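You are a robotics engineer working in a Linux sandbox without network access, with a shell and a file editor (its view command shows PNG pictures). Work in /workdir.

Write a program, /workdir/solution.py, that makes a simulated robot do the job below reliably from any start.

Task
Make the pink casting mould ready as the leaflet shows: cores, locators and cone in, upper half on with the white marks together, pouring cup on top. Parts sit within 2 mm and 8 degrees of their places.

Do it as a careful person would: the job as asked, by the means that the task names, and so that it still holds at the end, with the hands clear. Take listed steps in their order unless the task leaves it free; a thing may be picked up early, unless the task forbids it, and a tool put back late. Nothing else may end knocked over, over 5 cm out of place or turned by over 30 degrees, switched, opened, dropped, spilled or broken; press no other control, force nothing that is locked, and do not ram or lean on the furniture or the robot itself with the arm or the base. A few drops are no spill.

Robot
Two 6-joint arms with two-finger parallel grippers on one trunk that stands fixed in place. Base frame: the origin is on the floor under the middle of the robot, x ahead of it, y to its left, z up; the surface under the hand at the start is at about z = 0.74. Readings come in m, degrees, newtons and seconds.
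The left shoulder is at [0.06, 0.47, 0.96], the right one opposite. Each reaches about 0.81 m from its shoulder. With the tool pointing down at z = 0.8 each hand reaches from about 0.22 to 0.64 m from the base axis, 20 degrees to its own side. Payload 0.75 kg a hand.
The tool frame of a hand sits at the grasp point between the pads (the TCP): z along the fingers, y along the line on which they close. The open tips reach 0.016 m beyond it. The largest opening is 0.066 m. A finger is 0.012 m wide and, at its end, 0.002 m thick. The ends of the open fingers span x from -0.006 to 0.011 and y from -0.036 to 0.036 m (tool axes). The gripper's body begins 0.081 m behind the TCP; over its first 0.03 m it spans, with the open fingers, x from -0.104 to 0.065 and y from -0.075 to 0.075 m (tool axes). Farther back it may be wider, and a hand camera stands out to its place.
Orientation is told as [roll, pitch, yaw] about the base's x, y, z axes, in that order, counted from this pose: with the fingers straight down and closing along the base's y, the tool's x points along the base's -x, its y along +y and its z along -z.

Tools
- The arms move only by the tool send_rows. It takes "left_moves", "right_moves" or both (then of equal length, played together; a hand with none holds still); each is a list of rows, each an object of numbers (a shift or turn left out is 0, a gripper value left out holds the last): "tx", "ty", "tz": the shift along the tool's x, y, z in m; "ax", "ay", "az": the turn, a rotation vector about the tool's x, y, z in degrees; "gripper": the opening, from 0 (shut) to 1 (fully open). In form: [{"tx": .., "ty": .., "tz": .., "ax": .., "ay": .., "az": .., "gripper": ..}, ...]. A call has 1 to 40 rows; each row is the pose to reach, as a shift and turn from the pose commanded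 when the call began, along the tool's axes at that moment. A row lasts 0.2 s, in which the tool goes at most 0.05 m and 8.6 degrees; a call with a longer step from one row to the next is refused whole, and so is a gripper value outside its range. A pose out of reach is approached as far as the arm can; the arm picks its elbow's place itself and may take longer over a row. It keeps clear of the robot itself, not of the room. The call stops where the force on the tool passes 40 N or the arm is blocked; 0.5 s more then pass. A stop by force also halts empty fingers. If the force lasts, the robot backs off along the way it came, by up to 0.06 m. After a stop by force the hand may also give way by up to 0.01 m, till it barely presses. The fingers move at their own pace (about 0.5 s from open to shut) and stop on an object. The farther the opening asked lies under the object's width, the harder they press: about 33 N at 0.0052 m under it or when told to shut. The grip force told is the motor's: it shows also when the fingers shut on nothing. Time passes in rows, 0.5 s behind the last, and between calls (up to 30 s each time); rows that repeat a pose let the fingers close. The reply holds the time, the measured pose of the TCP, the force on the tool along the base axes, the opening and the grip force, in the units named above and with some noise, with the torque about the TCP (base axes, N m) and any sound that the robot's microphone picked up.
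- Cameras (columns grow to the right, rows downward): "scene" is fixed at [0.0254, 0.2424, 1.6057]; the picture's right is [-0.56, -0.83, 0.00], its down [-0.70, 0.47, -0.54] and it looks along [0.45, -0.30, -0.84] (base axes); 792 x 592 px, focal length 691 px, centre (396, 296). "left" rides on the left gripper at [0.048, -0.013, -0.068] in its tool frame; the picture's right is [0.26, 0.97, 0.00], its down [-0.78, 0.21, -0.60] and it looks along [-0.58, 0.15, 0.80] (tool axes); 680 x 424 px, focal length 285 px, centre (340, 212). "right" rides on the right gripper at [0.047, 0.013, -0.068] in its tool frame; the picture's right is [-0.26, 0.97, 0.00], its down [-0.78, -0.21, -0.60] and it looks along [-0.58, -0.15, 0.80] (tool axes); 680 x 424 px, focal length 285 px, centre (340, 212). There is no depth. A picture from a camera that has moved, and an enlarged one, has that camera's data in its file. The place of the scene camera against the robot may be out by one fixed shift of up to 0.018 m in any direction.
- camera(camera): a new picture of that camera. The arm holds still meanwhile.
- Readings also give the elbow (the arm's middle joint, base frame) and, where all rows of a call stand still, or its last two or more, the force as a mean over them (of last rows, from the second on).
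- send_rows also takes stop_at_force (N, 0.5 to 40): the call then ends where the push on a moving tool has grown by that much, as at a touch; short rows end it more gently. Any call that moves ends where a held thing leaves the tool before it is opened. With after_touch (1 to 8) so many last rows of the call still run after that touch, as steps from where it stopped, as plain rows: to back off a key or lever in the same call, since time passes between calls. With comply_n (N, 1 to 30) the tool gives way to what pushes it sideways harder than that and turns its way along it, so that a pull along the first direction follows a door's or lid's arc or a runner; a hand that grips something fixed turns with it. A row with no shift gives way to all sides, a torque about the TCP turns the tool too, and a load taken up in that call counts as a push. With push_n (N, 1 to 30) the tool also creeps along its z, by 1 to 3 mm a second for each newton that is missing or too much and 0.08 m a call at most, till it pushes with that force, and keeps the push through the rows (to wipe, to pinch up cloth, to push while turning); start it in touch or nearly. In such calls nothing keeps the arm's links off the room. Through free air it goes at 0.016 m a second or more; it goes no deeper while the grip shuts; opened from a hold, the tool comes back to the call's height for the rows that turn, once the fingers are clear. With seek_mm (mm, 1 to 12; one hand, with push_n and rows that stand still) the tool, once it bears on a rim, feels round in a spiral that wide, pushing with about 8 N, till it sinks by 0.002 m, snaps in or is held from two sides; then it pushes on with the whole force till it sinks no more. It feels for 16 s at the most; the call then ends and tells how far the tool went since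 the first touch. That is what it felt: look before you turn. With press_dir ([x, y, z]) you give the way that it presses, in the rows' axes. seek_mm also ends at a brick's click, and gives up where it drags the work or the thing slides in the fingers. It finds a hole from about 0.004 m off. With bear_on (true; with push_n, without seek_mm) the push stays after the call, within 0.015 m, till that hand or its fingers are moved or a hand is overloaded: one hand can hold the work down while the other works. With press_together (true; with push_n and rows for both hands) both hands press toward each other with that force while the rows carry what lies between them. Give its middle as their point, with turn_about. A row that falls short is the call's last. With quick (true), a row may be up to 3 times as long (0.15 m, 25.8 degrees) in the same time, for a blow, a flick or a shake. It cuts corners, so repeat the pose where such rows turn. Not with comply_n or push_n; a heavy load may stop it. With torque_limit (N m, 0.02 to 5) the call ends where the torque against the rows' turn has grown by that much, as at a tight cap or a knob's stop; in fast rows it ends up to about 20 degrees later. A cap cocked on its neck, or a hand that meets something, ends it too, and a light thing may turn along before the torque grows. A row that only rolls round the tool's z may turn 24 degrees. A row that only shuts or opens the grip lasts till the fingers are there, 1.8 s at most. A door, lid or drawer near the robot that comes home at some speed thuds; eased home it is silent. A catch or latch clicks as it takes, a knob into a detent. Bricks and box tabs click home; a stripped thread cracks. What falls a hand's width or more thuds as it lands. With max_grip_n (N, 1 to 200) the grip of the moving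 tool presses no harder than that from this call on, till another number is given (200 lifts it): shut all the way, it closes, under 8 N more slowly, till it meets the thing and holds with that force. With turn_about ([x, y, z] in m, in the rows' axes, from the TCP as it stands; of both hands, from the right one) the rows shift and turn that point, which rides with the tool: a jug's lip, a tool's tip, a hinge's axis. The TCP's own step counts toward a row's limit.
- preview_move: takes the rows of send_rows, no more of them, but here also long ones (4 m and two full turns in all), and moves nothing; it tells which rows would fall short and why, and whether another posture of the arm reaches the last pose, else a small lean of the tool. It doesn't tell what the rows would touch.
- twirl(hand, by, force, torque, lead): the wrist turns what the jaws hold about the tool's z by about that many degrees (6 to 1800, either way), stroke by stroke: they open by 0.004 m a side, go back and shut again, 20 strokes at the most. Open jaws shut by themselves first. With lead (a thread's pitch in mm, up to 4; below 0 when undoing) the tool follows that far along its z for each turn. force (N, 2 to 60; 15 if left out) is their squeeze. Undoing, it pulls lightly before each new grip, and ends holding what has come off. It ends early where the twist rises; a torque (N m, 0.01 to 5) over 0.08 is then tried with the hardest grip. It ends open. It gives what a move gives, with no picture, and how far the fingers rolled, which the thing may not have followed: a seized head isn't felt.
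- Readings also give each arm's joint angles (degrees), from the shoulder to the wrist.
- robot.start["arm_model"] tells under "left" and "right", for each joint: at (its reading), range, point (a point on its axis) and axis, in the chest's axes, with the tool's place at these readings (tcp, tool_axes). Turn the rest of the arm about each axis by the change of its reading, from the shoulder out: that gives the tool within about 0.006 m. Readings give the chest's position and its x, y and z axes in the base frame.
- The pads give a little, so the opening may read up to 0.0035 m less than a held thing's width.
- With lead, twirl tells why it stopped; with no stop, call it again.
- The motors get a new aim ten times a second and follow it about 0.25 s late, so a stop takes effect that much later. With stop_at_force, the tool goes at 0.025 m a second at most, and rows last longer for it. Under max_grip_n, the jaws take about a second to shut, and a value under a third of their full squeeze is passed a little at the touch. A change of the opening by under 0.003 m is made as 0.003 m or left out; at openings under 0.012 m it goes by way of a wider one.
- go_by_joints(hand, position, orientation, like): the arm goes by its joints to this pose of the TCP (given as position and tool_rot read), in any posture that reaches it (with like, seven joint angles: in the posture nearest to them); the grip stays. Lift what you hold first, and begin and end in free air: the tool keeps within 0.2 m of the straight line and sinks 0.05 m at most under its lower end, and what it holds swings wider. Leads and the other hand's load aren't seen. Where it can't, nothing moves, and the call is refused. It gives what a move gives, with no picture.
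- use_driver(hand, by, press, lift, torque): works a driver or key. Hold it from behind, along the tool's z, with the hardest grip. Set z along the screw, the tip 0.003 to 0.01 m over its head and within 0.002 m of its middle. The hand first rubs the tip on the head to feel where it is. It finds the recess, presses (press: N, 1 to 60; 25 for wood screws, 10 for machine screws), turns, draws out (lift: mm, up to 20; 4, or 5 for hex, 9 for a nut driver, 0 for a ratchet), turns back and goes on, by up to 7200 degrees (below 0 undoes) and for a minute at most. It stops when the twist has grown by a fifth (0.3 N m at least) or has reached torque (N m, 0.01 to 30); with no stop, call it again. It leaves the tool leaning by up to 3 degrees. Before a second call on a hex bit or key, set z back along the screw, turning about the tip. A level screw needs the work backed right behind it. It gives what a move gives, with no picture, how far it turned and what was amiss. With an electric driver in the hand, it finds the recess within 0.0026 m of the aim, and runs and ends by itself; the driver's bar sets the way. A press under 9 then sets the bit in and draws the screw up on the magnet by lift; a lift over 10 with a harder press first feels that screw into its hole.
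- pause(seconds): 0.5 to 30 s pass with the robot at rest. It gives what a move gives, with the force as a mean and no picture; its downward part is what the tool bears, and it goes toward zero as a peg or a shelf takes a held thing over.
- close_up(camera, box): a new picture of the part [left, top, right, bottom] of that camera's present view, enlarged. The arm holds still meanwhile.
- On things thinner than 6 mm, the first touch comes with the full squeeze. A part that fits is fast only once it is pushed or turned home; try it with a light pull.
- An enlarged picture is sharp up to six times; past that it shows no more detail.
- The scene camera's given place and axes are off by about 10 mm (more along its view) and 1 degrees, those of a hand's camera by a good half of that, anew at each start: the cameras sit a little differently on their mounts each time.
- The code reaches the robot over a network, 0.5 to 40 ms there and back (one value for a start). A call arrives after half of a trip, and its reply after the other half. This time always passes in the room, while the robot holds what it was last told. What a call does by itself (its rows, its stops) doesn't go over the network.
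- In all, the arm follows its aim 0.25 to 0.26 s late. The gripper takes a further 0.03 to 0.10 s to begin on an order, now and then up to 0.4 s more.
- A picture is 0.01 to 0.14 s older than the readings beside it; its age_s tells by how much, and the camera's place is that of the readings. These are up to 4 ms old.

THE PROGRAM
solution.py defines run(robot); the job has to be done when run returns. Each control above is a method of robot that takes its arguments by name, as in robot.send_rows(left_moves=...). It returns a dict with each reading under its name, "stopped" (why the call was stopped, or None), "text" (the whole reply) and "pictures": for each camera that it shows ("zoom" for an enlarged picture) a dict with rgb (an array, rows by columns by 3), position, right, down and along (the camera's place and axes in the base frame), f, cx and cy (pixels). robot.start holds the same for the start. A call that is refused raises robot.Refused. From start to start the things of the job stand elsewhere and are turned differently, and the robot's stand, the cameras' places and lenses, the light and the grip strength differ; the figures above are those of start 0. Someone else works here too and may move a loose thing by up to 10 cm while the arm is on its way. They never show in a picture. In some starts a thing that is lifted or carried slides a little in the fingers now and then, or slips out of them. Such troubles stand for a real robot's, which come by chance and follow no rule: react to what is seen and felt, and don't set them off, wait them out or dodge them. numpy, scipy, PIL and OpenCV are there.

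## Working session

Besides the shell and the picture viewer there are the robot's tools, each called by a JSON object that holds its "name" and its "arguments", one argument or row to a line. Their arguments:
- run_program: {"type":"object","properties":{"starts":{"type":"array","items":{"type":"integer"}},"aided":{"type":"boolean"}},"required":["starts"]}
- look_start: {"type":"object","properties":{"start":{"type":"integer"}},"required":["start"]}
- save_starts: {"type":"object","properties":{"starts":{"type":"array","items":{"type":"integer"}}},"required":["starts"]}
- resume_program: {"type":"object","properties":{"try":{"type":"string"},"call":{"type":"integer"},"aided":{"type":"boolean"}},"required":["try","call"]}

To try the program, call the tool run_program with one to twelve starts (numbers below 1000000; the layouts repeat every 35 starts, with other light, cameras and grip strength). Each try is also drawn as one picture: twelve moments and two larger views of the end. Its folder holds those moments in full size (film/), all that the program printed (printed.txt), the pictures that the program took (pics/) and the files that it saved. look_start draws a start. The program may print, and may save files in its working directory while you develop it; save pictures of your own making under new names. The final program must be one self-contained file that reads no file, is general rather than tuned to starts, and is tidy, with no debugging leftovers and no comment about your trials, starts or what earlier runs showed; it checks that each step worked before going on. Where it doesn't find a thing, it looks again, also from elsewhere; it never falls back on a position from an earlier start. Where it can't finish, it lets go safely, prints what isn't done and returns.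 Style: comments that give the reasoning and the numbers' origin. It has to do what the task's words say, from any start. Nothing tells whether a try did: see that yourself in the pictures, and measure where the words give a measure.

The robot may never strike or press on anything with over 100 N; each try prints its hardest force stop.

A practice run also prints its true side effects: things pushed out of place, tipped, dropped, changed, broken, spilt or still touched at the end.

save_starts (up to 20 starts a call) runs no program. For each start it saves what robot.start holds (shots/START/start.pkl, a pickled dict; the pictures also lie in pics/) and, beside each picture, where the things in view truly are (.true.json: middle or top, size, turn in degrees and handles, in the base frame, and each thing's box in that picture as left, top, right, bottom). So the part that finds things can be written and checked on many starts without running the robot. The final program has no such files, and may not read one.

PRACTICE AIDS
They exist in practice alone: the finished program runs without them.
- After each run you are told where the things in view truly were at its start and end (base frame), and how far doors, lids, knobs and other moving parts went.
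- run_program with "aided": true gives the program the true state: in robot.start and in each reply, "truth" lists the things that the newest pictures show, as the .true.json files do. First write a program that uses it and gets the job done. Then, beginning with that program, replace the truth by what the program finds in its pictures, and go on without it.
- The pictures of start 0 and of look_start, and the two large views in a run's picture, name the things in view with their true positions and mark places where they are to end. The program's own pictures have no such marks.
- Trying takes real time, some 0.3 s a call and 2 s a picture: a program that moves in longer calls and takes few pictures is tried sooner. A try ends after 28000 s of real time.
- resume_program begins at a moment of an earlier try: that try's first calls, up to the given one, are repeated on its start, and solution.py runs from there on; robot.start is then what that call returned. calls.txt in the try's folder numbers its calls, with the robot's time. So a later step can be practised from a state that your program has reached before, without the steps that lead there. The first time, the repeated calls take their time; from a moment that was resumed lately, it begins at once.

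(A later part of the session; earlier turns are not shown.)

```bash
cd /workdir && cat src/g_scene.py
```

```text
# ---------------------------------------------------------------------------
# Looking: what is known of the bench, and how it is kept up to date
# ---------------------------------------------------------------------------

# Each hand looks over its own half of the bench; one picture covers 400 mm from 300 mm up.
SURVEY_POINTS = [np.array([x, y, BOARD_TOP]) for row, y in enumerate((300, 110, -80, -300))
                 for x in (280, 430, 580)[::1 if row % 2 else -1]]
# An outline on the wood's grain alone scores about 0.15, a polished part 0.45 or more.
LEAST_SCORE = 0.28
# How far over its seat a part that misses its hole comes to rest.
ENTRIES = {CONE: 6, DROP: 10, ROUND: 9, LOCATOR: 6, UPPER: 13, CUP: 14}


class GivenUp(Exception):
    """The job can't be finished."""


class Part:
    def __init__(self, kind, frame):
        self.kind, self.frame = kind, frame

    def carried_by(self, frame):
        return Part(self.kind, frame @ self.frame)

    @property
    def middle(self):
        return carry(self.frame, self.kind.middle[None])[0]

    @property
    def corners(self):
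        return carry(self.frame, self.kind.solid.corners)

    @property
    def blocks(self):
        return [carry(self.frame, block) for block in self.kind.blocks]

    def misfit(self, frame):
        """How far its foot, its top or its pointed side lies from where that frame has them."""
        kind = self.kind
        points = np.array([[0, 0, 0], [0, 0, kind.height], [-kind.radius * kind.keyed, 0, 0]])
        return length(carry(variants(kind, self.frame), points) - carry(frame, points)).max(1).min()

    @property
    def skin(self):
        """Its corners, and points between them and its axis."""
        corners = self.kind.solid.corners
        return carry(self.frame, np.vstack([corners * [size, size, 1] for size in (1, 0.7, 0.35)]))

    def righted(self):
        """The part turned about its middle into the nearest resting pose."""
        frame, middle = self.frame, shift_to(self.kind.middle)
        turn = (self.kind.rest_of(frame, 180) - lean(frame)) * level(heading(frame[:3, Z]) + 90)
        return Part(self.kind, nudged(frame @ middle, np.r_[0, 0, 0, turn]) @ inverse(middle))

    def settled(self):
        """The part put exactly into the resting pose, and on the surface, that it is near to."""
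        part = self.righted()
        drops = np.array([TABLE_TOP, BOARD_TOP, MOULD_TOP]) - part.corners[:, Z].min()
        drop = drops[abs(drops).argmin()]
        near = abs(drop) < 4 and self.kind.rest_of(self.frame) is not None
        return part.carried_by(shift(z=drop)) if near else self


def is_seated(part, views):
    """Whether these views, given in the lower half's frame, show the part in its seat."""
    kind, seat = part.kind, part.frame
    top = part.corners[kind.solid.corners[:, Z] > kind.height - 2]
    tones = [pinkness(blurred(view.rgb, 0.7))[view.cover(top) & view.free > 0] for view in views]
    filled = min([(tone < 0).mean() for tone in tones if len(tone)], default=0) > 0.8
    solid = Above(kind.solid, ENTRIES[kind] + 1)
    _, home = fit_solid(solid, seat, views, spread_of(0.25, 0.3, 1, kind.keyed), 4, 0.6, 0.01)
    _, free = fit_solid(solid, shift(z=3) @ seat, views, spread_of(1, 3, 4, 3 * kind.keyed), 6, 0.6)
    # The freer fit always scores a little better, so it counts only if it does so clearly.
    return filled and home > max(free - 0.15, 0.65 if kind is LOCATOR else 0.25)


class Scene:
    def __init__(self, robot):
        self.calibration, self.bench = Calibration(), Bench()
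        self.arms = [Arm(robot, side, self.calibration) for side in ("right", "left")]
        self.unparked = list(self.arms)
        self.calibrated = self.mould_found = self.mapped = False
        # Loose parts are given in the base's frame, seated ones in the lower half's.
        self.loose, self.seated = [], []
        self.chance = np.random.default_rng(0)

    @property
    def mould(self):
        return self.calibration.mould()

    @property
    def closed(self):
        return not self.empty_seats(UPPER)

    @property
    def covered(self):
        """Whether the upper half lies on the lower one without being in its seat."""
        return any(length((part.middle - origin(self.mould))[:2]) < 2 * MOULD_RADIUS - 10
                   for part in self.lying_about(UPPER))

    def parts(self):
        return self.loose + [part.carried_by(self.mould) for part in self.seated]

    def is_empty(self, seat):
        return all(length(origin(seat) - origin(part.frame)) > 1 for part in self.seated)

    def empty_seats(self, kind):
        return [seat for seat in kind.seats if self.is_empty(seat)]

    def lying_about(self, kind):
        return [part for part in self.loose if part.kind is kind]

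    def missing(self, kind):
        return max(len(self.empty_seats(kind)) - len(self.lying_about(kind)), 0)

    def ground(self, without=None):
        ground = HeightMap(self.bench.fixed)
        if self.mould_found:
            ground.add(carry(self.mould @ shift(z=-MOULD_THICKNESS), DISC.corners))
        for part in self.parts():
            if part is not without:
                for block in part.blocks:
                    ground.add(block, 2)
        return ground

    def high_ground(self):
        """The ground for an empty hand that looks about: an unknown part may stand anywhere."""
        return HeightMap(np.maximum(self.ground().heights, 790))

    def park(self, arm):
        beside = hand_frame([380, 0.95 * SHOULDERS[arm.side][Y], 1000], 0.0, 0.0)
        travel(arm, beside, self.high_ground(), WIDEST_GAP)
        self.unparked.remove(arm)

    def use(self, arm):
        """Only one arm is over the bench at a time."""
        for other in list(self.unparked):
            if other is not arm:
                self.park(other)
        self.unparked = [arm]

    def arm_for(self, point):
        return min(self.arms, key=lambda arm: length(point - SHOULDERS[arm.side])
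                   - 50 * (arm in self.unparked))

    def look_at(self, arm, point, distance, slant, others=(), postures=()):
        """Bring the camera to see the point, some degrees from plumb and unlike these other
        views and postures. False if the arm can't."""
        self.use(arm)
        ground = self.high_ground()
        hands, sights, costs = viewpoints(arm, point, distance, ground)
        costs += ((angle_between(sights, DOWN) - slant) / 27)**2
        for view in others:
            costs += ((60 - angle_between(sights, point - view.eye)).clip(0) / 20)**2
        for angles in postures:
            costs += 3 * np.exp(-(length(arm.angles_for(hands) - angles) / 70)**2)
        # A little chance keeps a repeated look from being the very same.
        costs += self.chance.uniform(0, 0.3, len(costs))
        if np.isfinite(costs).any():
            travel(arm, hands[costs.argmin()], ground, WIDEST_GAP)
        return np.isfinite(costs).any()

    @staticmethod
    def masked(view, parts):
        view = copy.copy(view)
        for part in parts:
            for block in part.blocks:
                view.hide(block, 1.5 * view.scale(part.middle))
        return view

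    def sight_mould(self, arm, view):
        """The lower half's frame as this view shows it, or None. Corrects the calibration."""
        if self.closed:
            return self.sight_closed_mould(view)
        found, before = None, arm.hand
        if self.mould_found:
            bare = self.masked(view, [part.carried_by(self.mould) for part in self.seated])
            found = track_engraving(bare, match_engraving(bare, self.mould, 20, (-3, 0, 3)))
        if not (found and self.calibration.learn(arm.side, arm.angles, *found)):
            found = find_lower_half(view)
            if not found:
                return None
            # If the lower half has moved, the board with all that is on it may have done so too.
            self.mapped &= length(origin(found[0]) - origin(self.mould)) < 10
            self.calibration.release_mould(found[0])
            self.calibration.learn(arm.side, arm.angles, *found)
            self.mould_found = True
        view.place = arm.hand @ inverse(before) @ view.place
        return arm.hand @ inverse(before) @ found[0]

    def sight_closed_mould(self, view):
        """Once it is on, the upper half stands for the lower one."""
        guesses, neck = [self.mould], neck_pixel(view)
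        if neck is not None:
            middle = view.on_plane(neck, MOULD_TOP + UPPER.height)
            guesses.append(shift(*(middle - origin(self.mould))[:2]) @ self.mould)
        fits = [fit_solid(DISC, guess, [view], spread_of(2, 1, 0), 6, 0.6) for guess in guesses]
        frame, score = max(fits, key=lambda fit: fit[1])
        if score < 0.45:
            return None
        self.calibration.release_mould(frame)
        return frame

    def find_mould(self):
        """Look for the lower half where it was last, or else from the bench's middle outwards."""
        first = origin(self.mould) if self.mould_found else np.array([440, -40, MOULD_TOP])
        for point in [first, *sorted(SURVEY_POINTS, key=lambda point: length(point - first))]:
            arm = self.arm_for(point)
            if self.look_at(arm, point, 300, 0) and self.sight_mould(arm, arm.picture()) is not None:
                return
        raise GivenUp("the lower half can't be found")

    def find_mount(self, arm):
        """The black fingertips may stand before something dark; then try over the bare board."""
        found = [arm.find_mount()]
        for point in SURVEY_POINTS[4:8]:
            if found[-1][0] < 0.8 and self.look_at(arm, point, 220, 20):
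                found.append(arm.find_mount())
        arm.mount = max(found, key=lambda fit: fit[0])[1]

    def calibrate(self, arm):
        """Five sights of the lower half from unlike postures bring the model to about 0.5 mm."""
        postures = []
        for distance in (280, 200, 260, 200, 170, 300, 240, 200, 260):
            if len(postures) < 5 and self.look_at(arm, origin(self.mould), distance, 15,
                                                  postures=postures):
                if self.sight_mould(arm, arm.picture()) is not None:
                    postures.append(arm.angles)
        if len(postures) < 3:
            self.find_mould()

    def prepare(self):
        for arm in self.arms:
            arm.restate_aim()
        for arm in self.arms:
            self.find_mount(arm)
        self.find_mould()
        for arm in self.arms:
            self.calibrate(arm)
        self.calibrated = True

    def map_bench(self):
        self.bench, self.loose = Bench(), []
        self.survey(SURVEY_POINTS)
        self.mapped = True

    def survey(self, points, least=0.25):
        """Map the bench around these points, and examine what may be a missing part."""
        views = []
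        for point in points:
            arm = self.arm_for(point)
            if self.look_at(arm, point, 300, 0):
                views.append(arm.picture())
                if not self.closed and length(point - origin(self.mould)) < 150:
                    self.sight_mould(arm, views[-1])
        self.bench.take_in([self.masked(view, self.parts()) for view in views], self.mould)
        if self.missing(UPPER) and self.bench.upper_half_at is not None:
            self.examine_upper_half(self.bench.upper_half_at)
        while True:
            count = sum(self.missing(kind) for kind in LEAFLET_ORDER if kind is not UPPER)
            points = self.bench.likely_parts(least)[:count]
            if not points:
                return
            self.examine(min(points, key=lambda point: length(point - origin(self.unparked[0].hand))))

    def search(self, kind, last_seen=None):
        """Look for a missing part: where it was last seen, then all over, each time less choosy."""
        if last_seen is not None and self.missing(kind):
            ring = last_seen * [1, 1, 0] + [0, 0, BOARD_TOP] + 70 * level(np.arange(0, 360, 90.0))
            self.survey(ring.clip([280, -330, 0], [580, 330, BOARD_TOP]))
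        for least in (0.25, 0.18, 0.12):
            if self.missing(kind):
                self.survey(SURVEY_POINTS + self.chance.uniform(-40, 40, (12, 3)) * [1, 1, 0], least)

    def examine(self, point):
        """See from two sides what lies at the point, and note it if it is a part."""
        self.bench.dismiss(point, 17)
        arm, patches = self.arm_for(point), []
        for _ in range(3):
            if len(patches) < 2 and self.look_at(arm, point, 170, 32, [seen.view for seen in patches]):
                patch = Patch(self.masked(arm.picture(point, 100), self.parts()), point)
                if not patch.area and not patches:
                    return
                if patch.area:
                    patches.append(patch)
                    point = meeting_point([seen.sight for seen in patches], point)
        kind, frame, score = recognise(patches, point) if len(patches) == 2 else (None, None, 0)
        if score > LEAST_SCORE:
            part = Part(kind, frame).settled()
            self.bench.dismiss(part.middle, 2 * kind.radius)
            self.note(part)

    def forget_near(self, point):
        self.loose = [part for part in self.loose if length(part.middle - point) > 10]

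    def note(self, part):
        self.forget_near(part.middle)
        for seat in self.empty_seats(part.kind):
            if part.misfit(self.mould @ seat) < 2:
                return self.seated.append(Part(part.kind, seat))
        self.loose.append(part)

    def examine_upper_half(self, point):
        """Find the upper half near the point. Only with all pins in it can it lie so low on them."""
        arm, sights, neck = self.arm_for(point), [], np.r_[point[:2], MOULD_TOP + 30]
        for _ in range(5):
            if not self.look_at(arm, neck - [0, 0, 20], 260, 30, [view for view, _ in sights]):
                continue
            view = arm.picture(neck - [0, 0, 20], 250)
            pixel = neck_pixel(view)
            if pixel is None:
                continue
            sights.append((view, view.rays(pixel)))
            neck, views = meeting_point(sights, neck), [view for view, _ in sights]
            frame, score = upper_half_under(views, neck) if len(views) > 1 else (None, 0)
            frame = turned_to_mark(views, frame) if score > LEAST_SCORE else None
            if frame is not None:
                self.bench.dismiss(neck, MOULD_RADIUS)
                shifted, turned = step_between(self.mould, frame).reshape(2, 3)
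                if abs(shifted[Z]) < 1.8 and lean(frame) < 1 and length(turned) < 10:
                    self.calibration.release_mould(frame)
                    return self.seated.append(Part(UPPER, np.eye(4)))
                return self.loose.append(Part(UPPER, frame).settled())

    def inspect(self):
        """See from at least two sides which of the open seats are filled; False if some don't show."""
        parts = [Part(kind, seat) for kind in ([CUP] if self.closed else INSERTS) for seat in kind.seats]
        middles, showings = np.array([part.middle for part in parts]), np.zeros(len(parts))
        point = carry(self.mould, middles).mean(0)
        arm, views, taken = self.arm_for(point), [], []
        for _ in range(4):
            if showings.min() < 2 and self.look_at(arm, point, 250, 35, taken):
                taken.append(arm.picture(point, 200))
                mould = self.sight_mould(arm, taken[-1])
                if mould is not None:
                    views.append(taken[-1].from_within(mould))
                    showings += views[-1].shows(middles)
        if not showings.all():
            self.find_mould()
            return False
        filled = [part for part in parts if is_seated(part, views)]
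        doubtful = [part for part in parts if part not in filled and not self.is_empty(part.frame)]
        self.seated = [part for part in self.seated if self.closed and part.kind is not CUP] + filled
        for part in filled:
            self.forget_near(part.carried_by(self.mould).middle)
        for part in doubtful:
            self.examine(part.carried_by(self.mould).middle)
        return True

    def confirm(self, arm, part):
        """The part as a last look from just above shows it, or None if it has gone."""
        kind, resting = part.kind, part.kind.rest_of(part.frame) is not None
        view = arm.picture() if kind is UPPER else arm.picture(part.middle, 2 * kind.height + 20)
        freedom = spread_of(2, 0.5 if resting else 1.2, 0 if resting else 2,
                            0 if kind is UPPER or lean(part.frame) < 1 and not kind.keyed else 5)
        frame, score = fit_solid(kind.solid, part.frame, [view], freedom, 6, 0.6)
        if kind is not UPPER:
            patch = Patch(view, part.middle)
            score *= patch.area > 0 and patch.share_inside(kind, frame)**0.5
        return Part(kind, frame) if score > LEAST_SCORE else None

    def lose(self, part):
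        """The part is not known to be where it was thought to be."""
        self.loose = [other for other in self.loose if other is not part]
        if part.kind is UPPER:
            self.examine_upper_half(part.middle)
        else:
            if length((part.middle - origin(self.mould))[:2]) < MOULD_RADIUS:
                self.inspect()
            if self.missing(part.kind):
                self.examine(part.middle)
        self.search(part.kind, part.middle)
```

```bash
cd /workdir && cat src/e_space.py src/f_plan.py
```

```text
# ---------------------------------------------------------------------------
# The bench, mapped from above in cells of 2 mm
# ---------------------------------------------------------------------------

MAP_CORNER = np.array([0.0, -800.0])
MAP_POINTS = np.dstack([*np.meshgrid(np.arange(0, 1000, 2.0), np.arange(-800, 800, 2.0)),
                        np.zeros((800, 500))])
BOARD_CORNERS = np.array([[-120, -335, 0], [120, -335, 0], [120, 335, 0], [-120, 335, 0.0]])
# The wooden ring for the cup, in the board's frame.
CUP_RING = np.array([70, 280, 14]) + 21 * level(np.arange(0, 360, 20.0))
CLOTH_TOP, LEAFLET_TOP = 800.0, 1000.0


def cells_of(points):
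    return ((np.asarray(points)[..., :2] - MAP_CORNER) / 2).round().astype(np.int32)


def cells_near(point, radius):
    return length((MAP_POINTS - point)[..., :2]) < radius


def mapped(view, image, height):
    """The picture laid out on the map at this height; zero beyond 50 degrees from plumb."""
    pixels = view.pixels(MAP_POINTS + [0, 0, height]).astype(np.float32)
    laid = cv2.remap(image, pixels, None, cv2.INTER_NEAREST)
    laid[~cells_near(view.eye, 1.2 * (view.eye[Z] - height))] = 0
    return laid


def small(mask, area):
    """The patches of a map's mask that are under so many square millimetres."""
    _, numbers, stats, _ = cv2.connectedComponentsWithStats(mask.astype(np.uint8))
    return mask & (4 * stats[:, cv2.CC_STAT_AREA] < area)[numbers]


class HeightMap:
    """How high things stand."""

    def __init__(self, heights):
        self.heights = np.array(heights, np.float32)

    def add(self, corners, margin=0.0):
        """Raise the ground under the hull of these points to the highest of them."""
        mask = np.zeros(self.heights.shape, np.uint8)
        hull = cv2.convexHull(cells_of(corners))
        cv2.fillConvexPoly(mask, hull, 1)
        if margin >= 2:
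            cv2.polylines(mask, [hull], True, 1, int(margin))
        np.maximum(self.heights, np.float32(corners[:, Z].max()), out=self.heights, where=mask > 0)

    def at(self, points):
        cells = cells_of(points).clip(0, [499, 799])
        return self.heights[cells[..., 1], cells[..., 0]]

    def clearance(self, hands, points):
        """For each pose of the hand, how far its lowest point stays above what is under it."""
        placed = carry(hands, points)
        return (placed[..., Z] - self.at(placed)).min(-1)


def find_board(views):
    """The frame of the board, which lies square on the bench, from the edges that lie in wood."""
    edges, counts = np.zeros((2, 800, 500), np.float32)
    for view in views:
        wood = shrunk(mapped(view, colours(view), BOARD_TOP) == WOOD, 2.5)
        shades = np.log(mapped(view, blurred(view.rgb, 0.8), BOARD_TOP).astype(np.float32) + 20)
        along_y, along_x = ((slope**2).sum(-1) for slope in np.gradient(shades, axis=(0, 1)))
        edges += wood * (along_x - along_y) / (blurred(along_x + along_y, 2.5) + 0.03**2)
        counts += wood
    template = np.zeros((336, 121), np.float32)
    template[:, [0, -1]], template[[0, -1]] = 1, -1
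    scores = cv2.matchTemplate(edges / (counts + 1), template, cv2.TM_CCORR)
    column, row = cv2.minMaxLoc(scores)[3]
    return shift_to(MAP_POINTS[row, column] - BOARD_CORNERS[0] + [0, 0, BOARD_TOP])


class Bench:
    """What the wide pictures have shown: bare wood, things in the way, and likely parts."""

    def __init__(self):
        self.board = None
        self.wood, self.bare = np.zeros((2, 800, 500), bool)
        self.cloth_votes, self.part_votes = np.zeros((2, 800, 500), np.float32)
        self.upper_half_at = None
        # Till it is mapped, all is taken to be as high as the cup, with the leaflet at the back.
        self.fixed = self.with_robot(np.where(MAP_POINTS[..., X] > 690, LEAFLET_TOP, CLOTH_TOP))

    @staticmethod
    def with_robot(heights):
        """The plate that carries the arms ends at x = 185 and z = 815; the arms shun it too."""
        return np.where(MAP_POINTS[..., X] < 200, np.maximum(heights, 830), heights)

    def take_in(self, views, mould):
        """Update the map from these views, in which the known parts are masked."""
        odd, pink, seen = np.zeros((3, 800, 500), np.float32)
        for view in views:
            labels = colours(view)
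            on_table = mapped(view, labels, 746)
            self.wood |= on_table == WOOD
            self.cloth_votes += 2.0 * np.isin(on_table, (BRASS, OTHER)) - (on_table != UNSEEN)
            # For a part that lies on it, the lower half with its white mark is just more ground.
            on_mould = view.cover(carry(mould @ shift(z=-MOULD_THICKNESS), DISC.corners), 1) > 0
            mark = np.vstack([WHITE_MARK, WHITE_MARK + [12, 0, -MOULD_THICKNESS]])
            on_mark = view.cover(carry(mould, mark), 2 * view.scale(origin(mould))) > 0
            labels[on_mould & (labels == PINK) | on_mark & (labels != UNSEEN)] = WOOD
            laid = mapped(view, labels, 762)
            # Paper and cloth are pale and large; a cone's top is 700 mm2 and the cup 3000 at most.
            pale = small(np.isin(laid, (WHITE, PINK, BRASS)), 1500) & (laid != PINK)
            patches = small(opened(pale | np.isin(laid, (DARK, GREY, OTHER)), 1.25), 5000)
            shown = shrunk(laid != UNSEEN, 3.5)
            odd += patches & shown
            pink += (laid == PINK) & shown
            seen += shown
        self.note_halves(mould, pink / (seen + 0.5))
        self.bare = self.wood & ~small(self.wood, 50000)
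        if self.board is None:
            self.board = find_board(views)
        self.fixed = self.with_robot(self.standing())
        amid_wood = ((blurred(self.bare.astype(np.float32), 15) - 0.35) / 0.35).clip(0, 1)
        self.part_votes = blurred(odd, 1.5) / (blurred(seen, 1.5) + 1) * amid_wood

    def note_halves(self, mould, pink):
        """Find the upper half roughly. What is under the halves counts as wood."""
        disc = cv2.resize(DISC_PICTURE, (101, 101), interpolation=cv2.INTER_AREA)
        _, share, _, (column, row) = cv2.minMaxLoc(cv2.filter2D(pink, -1, disc / disc.sum()))
        self.upper_half_at = MAP_POINTS[row, column] + [0, 0, MOULD_TOP] if share > 0.35 else None
        for middle in (origin(mould), self.upper_half_at):
            if middle is not None:
                self.wood |= cells_near(middle, MOULD_RADIUS + 6)

    def standing(self):
        """Heights of the board and of all that is wider than the cup and never showed wood."""
        x, y, _ = np.moveaxis(MAP_POINTS - origin(self.board), -1, 0)
        things = grown(shrunk(~self.bare, 18), 20) & ~self.bare & (x > x[self.bare].min() + 15)
        # The rim of a cloth may lack votes, but nothing tall is that thin.
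        tall = grown(shrunk(things & (blurred(self.cloth_votes, 8) <= 0) & (x > 125), 9), 14) & things
        # Behind the board stands the leaflet, which leans back by 30 degrees; then comes a bin.
        foot = cv2.erode(np.where(tall, x, 999).min(1, keepdims=True), np.ones((25, 1)))
        slope = np.where(y < 260, (TABLE_TOP + 4 + 1.8 * (x - foot)).clip(max=LEAFLET_TOP), LEAFLET_TOP)
        ground = HeightMap(np.select([tall, things], [slope, CLOTH_TOP], TABLE_TOP))
        ground.add(carry(self.board, BOARD_CORNERS), 2)
        ground.add(carry(self.board, CUP_RING), 3)
        return ground.heights

    def likely_parts(self, least):
        """Points with at least these votes for a part, the best first."""
        votes, points = self.part_votes.copy(), []
        while votes.max() > least and len(points) < 30:
            points.append(MAP_POINTS[np.unravel_index(votes.argmax(), votes.shape)] + [0, 0, 762])
            votes[cells_near(points[-1], 17)] = 0
        return points

    def dismiss(self, point, radius):
        self.part_votes[cells_near(point, radius)] = 0

    def free_spots(self, ground, kind):
        """Points to set a part down on: flat, bare as far as the fingers reach, and well apart."""
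        spots = []
        for height in (BOARD_TOP, TABLE_TOP):
            room = shrunk(self.bare & (ground.heights == height), max(34, kind.radius + 4) / 2)
            for point in MAP_POINTS[::5, ::5][room[::5, ::5]] + [0, 0, height]:
                near = abs(point[Y]) < 330 + kind.radius and point[X] < 600
                if near and all(length(point - spot) > 65 for spot in spots):
                    spots.append(point)
        return np.array(spots).reshape(-1, 3)


# ---------------------------------------------------------------------------
# Keeping the hand clear
# ---------------------------------------------------------------------------


def hand_points(gap):
    """Points on the fingers, the camera and the gripper's body, in the hand's frame."""
    points = []
    for side in (-1, 1):
        for back in (1e-3, 5, 10, 16, 24, 34, 46, 60, 78):
            ring = finger(side, gap, back)[0]
            points += [ring, (ring + np.roll(ring, 1, 0)) / 2]
    # The robot's description gives the body's extent; the camera is a 36 mm cube at its place.
    points.append(np.stack(grid(np.linspace(-45, 62, 6), np.linspace(-75, 75, 9), [-97]), -1))
    points.append(np.stack(grid([30, 45, 60], np.linspace(-32, 32, 5), [-78]), -1))
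    points.append(np.stack(grid([-107, -85, -65], [-30, -10, 10, 30], [-110, -135]), -1))
    return np.concatenate(points)


def strain(angles, slack=0.0):
    """A cost that grows as a posture nears a joint's limit; infinite within `slack` of it."""
    room = np.minimum(angles - LOWEST_ANGLES, HIGHEST_ANGLES - angles)
    cost = (((15 - room).clip(0) / 15)**2).sum(-1)
    return np.where((room > slack).all(-1), cost, np.inf)


def travel(arm, hand, ground, gap=None, held=None, margin=18.0):
    """Go to a pose by the joints, which avoids the wrist's singularity, lifted where needed."""
    goal = arm.angles_for(hand)
    points = np.concatenate([hand_points(arm.gap), hand_points(arm.gap if gap is None else gap)])
    if held is not None:
        points = np.concatenate([points, held.skin])
    points = np.concatenate([points + offset for offset in np.r_[np.eye(3), -np.eye(3)] * [5, 5, 0]])
    step = step_between(arm.hand, hand)
    count = int(max(length(step[:3]) / 8, abs(goal - arm.angles).max() / 2)) + 2
    hands = arm.calibration.hand(arm.side, np.linspace(arm.angles, goal, count))
    room = ground.clearance(hands, points)
    lifts = (np.minimum(margin, np.linspace(room[0], room[-1], count)) - room).clip(0)
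    # A ramp of 8 mm a step on both sides of each lift keeps the way smooth.
    apart = abs(np.arange(count) - np.arange(count)[:, None])
    lifts = (lifts - 8 * (apart - 1).clip(0)).max(1).clip(0)
    path = arm.angles_for(shift(z=lifts) @ hands)
    pace = 3 if held is None else 2
    kept = np.r_[np.arange(0 if lifts[0] > 2 else 1, count - 1)[::pace], count - 1]
    arm.follow(np.vstack([path[kept], goal]) if lifts[-1] > 0 else path[kept], gap)
    # Friction explains a degree at most. More means that the robot has altered the command.
    if abs(arm.angles - goal).max() > 2.5:
        arm.restate_aim()
        arm.follow(goal[None])


def viewpoints(arm, target, distance, ground):
    """Poses that show the target just ahead of the fingertips: hands, sight lines and costs."""
    yaws, pitches = grid(np.arange(0, 360, 15.0), np.arange(-30, 61, 10.0))
    hands = hand_frame(np.zeros(3), yaws, pitches)
    sights = hands[:, :3, :3] @ unit([8, 0, 0] - origin(arm.mount))
    hands = shift_to(target - distance * sights - hands[:, :3, :3] @ origin(arm.mount)) @ hands
    angles = arm.angles_for(hands)
    costs = strain(angles) + abs(angles - arm.angles).max(1) / 200
    room = np.min([ground.clearance(shift(x, y) @ hands, hand_points(WIDEST_GAP))
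                   for x, y in ((8, 0), (-8, 0), (0, 8), (0, -8))], 0)
    return hands, sights, np.where(room > 12, costs, np.inf)


# ---------------------------------------------------------------------------
# Planning. A part goes from one pose to another if one arm can hold it in the
# same way at both. Where it can't go straight to its seat (it lies on its side,
# or only the other arm reaches the seat), it is set down and taken anew.
# ---------------------------------------------------------------------------

REGRASP_COST = 6.0


class Holds:
    """The ways to hold a kind of part: hand frames in the part's frame."""

    def __init__(self, kind):
        yaws, pitches = grid(np.arange(0, 360, 10.0), np.arange(-180, 180, 5.0))
        hands = hand_frame([0, 0, kind.grip_height], yaws, pitches)
        self.costs = np.zeros(len(hands))
        if kind is UPPER:
            # The camera sees the white mark between the fingers up to 40 degrees to either side.
            self.costs = np.select([abs(pitches) > 40, abs(wrapped(yaws)) > 30], [np.inf, 1.5])
        # Holds of a round part that differ only in yaw are the same hold.
        self.groups = np.arange(len(hands)) if kind.keyed else np.arange(len(hands)) % 72
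        self.on_tip = np.zeros(len(hands), bool)
        if kind is DROP:
            # Its facets lie flat on the pads at 10 and 30 degrees; beyond, a pad meets the tip.
            askew = abs(wrapped(2 * yaws)) / 2
            self.on_tip = askew > 30
            self.costs = np.select([self.on_tip, askew % 20 == 0], [2.0, 0.4], askew / 100)
            # Taken by its two ends it can be rolled to a side on which it is easier to take.
            sides, rolls = grid([-90.0, 90.0], np.arange(0, 360, 10.0))
            ends = shift(-1.5, 0, 11) @ about(Z, rolls) @ about(X, sides)
            hands = np.concatenate([hands, ends])
            self.costs = np.r_[self.costs, np.zeros(len(ends))]
            self.on_tip = np.r_[self.on_tip, np.zeros(len(ends), bool)]
            self.groups = np.arange(len(hands))
        gripped = kind.solid.corners[kind.solid.corners[:, Z] > 30 * (kind is UPPER) - 1]
        across = carry(inverse(hands), gripped)[..., Y]
        self.widths = np.ptp(across, axis=1)
        # The tips reach 2.5 mm past the part's axis, so that the pads bear on it, not their ends.
        self.hands = hands @ shift(0, (across.max(1) + across.min(1)) / 2, 2.5)


HOLDS = {kind: Holds(kind) for kind in LEAFLET_ORDER}


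def opening_for(width):
    return np.minimum(width + 11, WIDEST_GAP)


def pose_costs(arm, hands, gap, ground, slack):
    """How awkward these poses of the hand are; infinite where out of reach or too near a thing."""
    tilts = 180 - lean(hands)
    costs = strain(arm.angles_for(hands), slack) + (tilts / 35)**2 + (hands[:, Z, Y] / 0.2)**2
    good = np.flatnonzero(np.isfinite(costs))
    costs[good] += strain(arm.angles_for(shift(z=35) @ hands[good]), min(slack, 0)) / 4
    points = hand_points(gap)
    tips = points[:, Z] > -20
    for chunk in np.array_split(good, len(good) // 2000 + 1):
        placed = carry(hands[chunk], points)
        room = placed[..., Z] - ground.at(placed)
        body = room[:, ~tips].min(1, initial=99)
        blocked = (room[:, tips].min(1, initial=99) < slack / 2 - 1.5) | (body < 3 + slack)
        costs[chunk] += np.where(blocked, np.inf, ((22 - body).clip(0) / 10)**2)
    return costs


def overload(arm, kind, hands):
    """A cost for a heavy part far out: at about 11 N m the shoulder can hold it, but not lift it."""
    if not kind.mass:
        return 0.0
    torque = gravity_torques(arm.side, arm.angles_for(hands), kind.mass)[..., 1]
    return ((torque - 10.3).clip(0) / 0.5)**2


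def graded_costs(arm, hands, widths, ground, slack):
    """The pose costs for hands that are each opened for a grip of its own width."""
    costs, gaps = np.zeros(len(hands)), 2 * np.round(opening_for(widths) / 2)
    for gap in np.unique(gaps):
        costs[gaps == gap] = pose_costs(arm, hands[gaps == gap], gap, ground, slack)
    return costs


def hold_costs(arm, kind, frames, ground):
    """The cost of each hold at each of these poses of the part."""
    holds = HOLDS[kind]
    up = frames[:, Z, :3]
    usable = ((up @ holds.hands[:, :3, Z].T < -np.cos(np.radians(53)))
              & (abs(up @ holds.hands[:, :3, Y].T) < np.sin(np.radians(22))) & np.isfinite(holds.costs))
    # A pad can take a drop core's tip only if that points well up from the table.
    usable &= ~holds.on_tip | (up[:, [X]] < -0.3) | (abs(up[:, [Z]]) > 0.9)
    which, how = np.nonzero(usable)
    costs = np.full(usable.shape, np.inf, np.float32)
    # 3 mm and degrees are kept in hand, as the part will not sit quite as planned.
    hands = frames[which] @ holds.hands[how]
    costs[which, how] = graded_costs(arm, hands, holds.widths[how], ground, 3) + overload(arm, kind, hands)
    return costs + holds.costs


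def by_group(kind, costs):
    return costs if kind.keyed else costs.reshape(len(costs), -1, 72).min(1)


def variants(kind, frame):
    """The frames that describe the same pose; a round part is spun so that its y is level."""
    if not kind.keyed:
        frame = frame @ about(Z, heading(-frame[Z, :3]))
    return np.array([frame, kind.flipped(frame)] if kind.two_ended else [frame])


def wariness(hands, tried):
    """A cost for poses of the hand that are like those of grips that have come to nothing."""
    costs = np.zeros(hands.shape[:-2])
    for hand in tried:
        # Scaled so that a turn of 20 degrees counts as much as a shift of 25 mm.
        costs += 2 * np.exp(-(((hands - hand) * [2, 2, 2, 0.04])**2).sum((-1, -2)))
    return costs


def plan_transfer(arms, kind, frame, seats, spots, ground, tried):
    """The first step of the cheapest way to one of the seats, or None.

    Gives the arm, the hand's pose, the grip's width, the part's frame as it is meant to be held,
    the poses at which to put it (the seats first) and the cost that is left from each.
    """
    starts = variants(kind, frame)
    hands = starts[:, None] @ HOLDS[kind].hands
    # An overload counts more where the part has to be lifted.
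    takes = [hold_costs(arm, kind, starts, ground) + wariness(hands, tried) + 3 * overload(arm, kind, hands)
             for arm in arms]
    targets, left = np.array(seats), np.zeros(len(seats))
    puts = [by_group(kind, hold_costs(arm, kind, targets, ground)) for arm in arms]

    def onward():
        return [(put + left[:, None]).min(0) for put in puts]

    def totals():
        return np.array([take + rest[HOLDS[kind].groups] for take, rest in zip(takes, onward())])

    # Ways with a stop are only worked out while they might be cheaper than the best so far.
    for number, (tip, spin) in enumerate(kind.rests):
        if totals().min() < REGRASP_COST * (2.5 if number else 1) or not len(spots):
            break
        spot, yaw = grid(np.arange(len(spots)), np.arange(0, 360, 30.0 if tip or kind.keyed else 360))
        stages = kind.resting(spots[spot], yaw, tip, spin)
        puts = [np.vstack([put, by_group(kind, hold_costs(arm, kind, stages, ground))])
                for arm, put in zip(arms, puts)]
        targets, left = np.concatenate([targets, stages]), np.r_[left, np.full(len(stages), np.inf)]
        for _ in range(3):
            via = np.min([(put + rest).min(1) for put, rest in zip(puts, onward())], 0)
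            left = np.minimum(left, via + REGRASP_COST)
    costs = totals()
    if not np.isfinite(costs.min()):
        return None
    arm, start, hold = np.unravel_index(costs.argmin(), costs.shape)
    return arms[arm], hands[start, hold], HOLDS[kind].widths[hold], starts[start], targets, left


def plan_pinch(arms, kind, frame, ground, tried):
    """A hold, square or not, on a part that no proper one reaches: arm, hand and width, or None.

    It serves to bring the part nearer. At need the margins for the ground and the joints are used up.
    """
    point = carry(frame, np.array([kind.middle if kind.two_ended else [0, 0, kind.grip_height]]))[0]
    yaws, pitches, rolls, aside, up = np.random.default_rng(len(tried)).uniform(-1, 1, (5, 60000))
    # Cubed, most of the rolls and shifts are slight; the largest still leave a pad on the part.
    hands = (shift(z=3 * abs(up**3)) @ hand_frame(point, 180 * yaws, 60 * pitches)
             @ about(X, 22 * rolls**3) @ shift(4 * aside**3))
    across = kind.solid.corners @ (hands[:, :3, Y] @ frame[:3, :3]).T
    widths = np.ptp(across, axis=0)
    middles = (across.max(0) + across.min(0)) / 2 + ((origin(frame) - origin(hands)) * hands[:, :3, Y]).sum(1)
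    hands = hands @ shift(0, middles, 2.5)
    extra = 4 * (abs(hands[:, :3, Y] @ frame[:3, Z]) + up**6 + aside**6) + wariness(hands, tried)
    for slack in (2, -1, -4):
        costs = np.array([graded_costs(arm, hands, widths, ground, slack) + extra for arm in arms])
        costs[:, widths > WIDEST_GAP - 5] = np.inf
        arm, best = np.unravel_index(costs.argmin(), costs.shape)
        if np.isfinite(costs[arm, best]):
            return arms[arm], hands[best], widths[best]
    return None


def put_costs(arm, hands, ground, slack=0):
    """The pose costs for a hand that puts a part down; it may lean up to 58 degrees for that."""
    usable = (lean(hands) > 122 + slack) & (abs(hands[:, Z, Y]) < np.sin(np.radians(28 - slack)))
    costs = np.full(len(hands), np.inf)
    costs[usable] = pose_costs(arm, hands[usable], opening_for(arm.gap), ground, slack)
    return costs + abs(arm.angles_for(hands) - arm.angles).max(1, initial=0) / 400


def plan_put(arm, kind, held, targets, left, ground):
    """The best target for the part as it truly sits in the hand: its number and pose, or None."""
    spins = about(Z, np.zeros(1) if kind.keyed else np.arange(0, 360, 5.0))
    which, spin = grid(np.flatnonzero(np.isfinite(left)), np.arange(len(spins)))
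    frames = targets[which] @ spins[spin]
    hands = frames @ inverse(held)
    costs = put_costs(arm, hands, ground) + overload(arm, kind, hands) + left[which]
    if not np.isfinite(costs).any():
        return None
    return which[costs.argmin()], frames[costs.argmin()]
```

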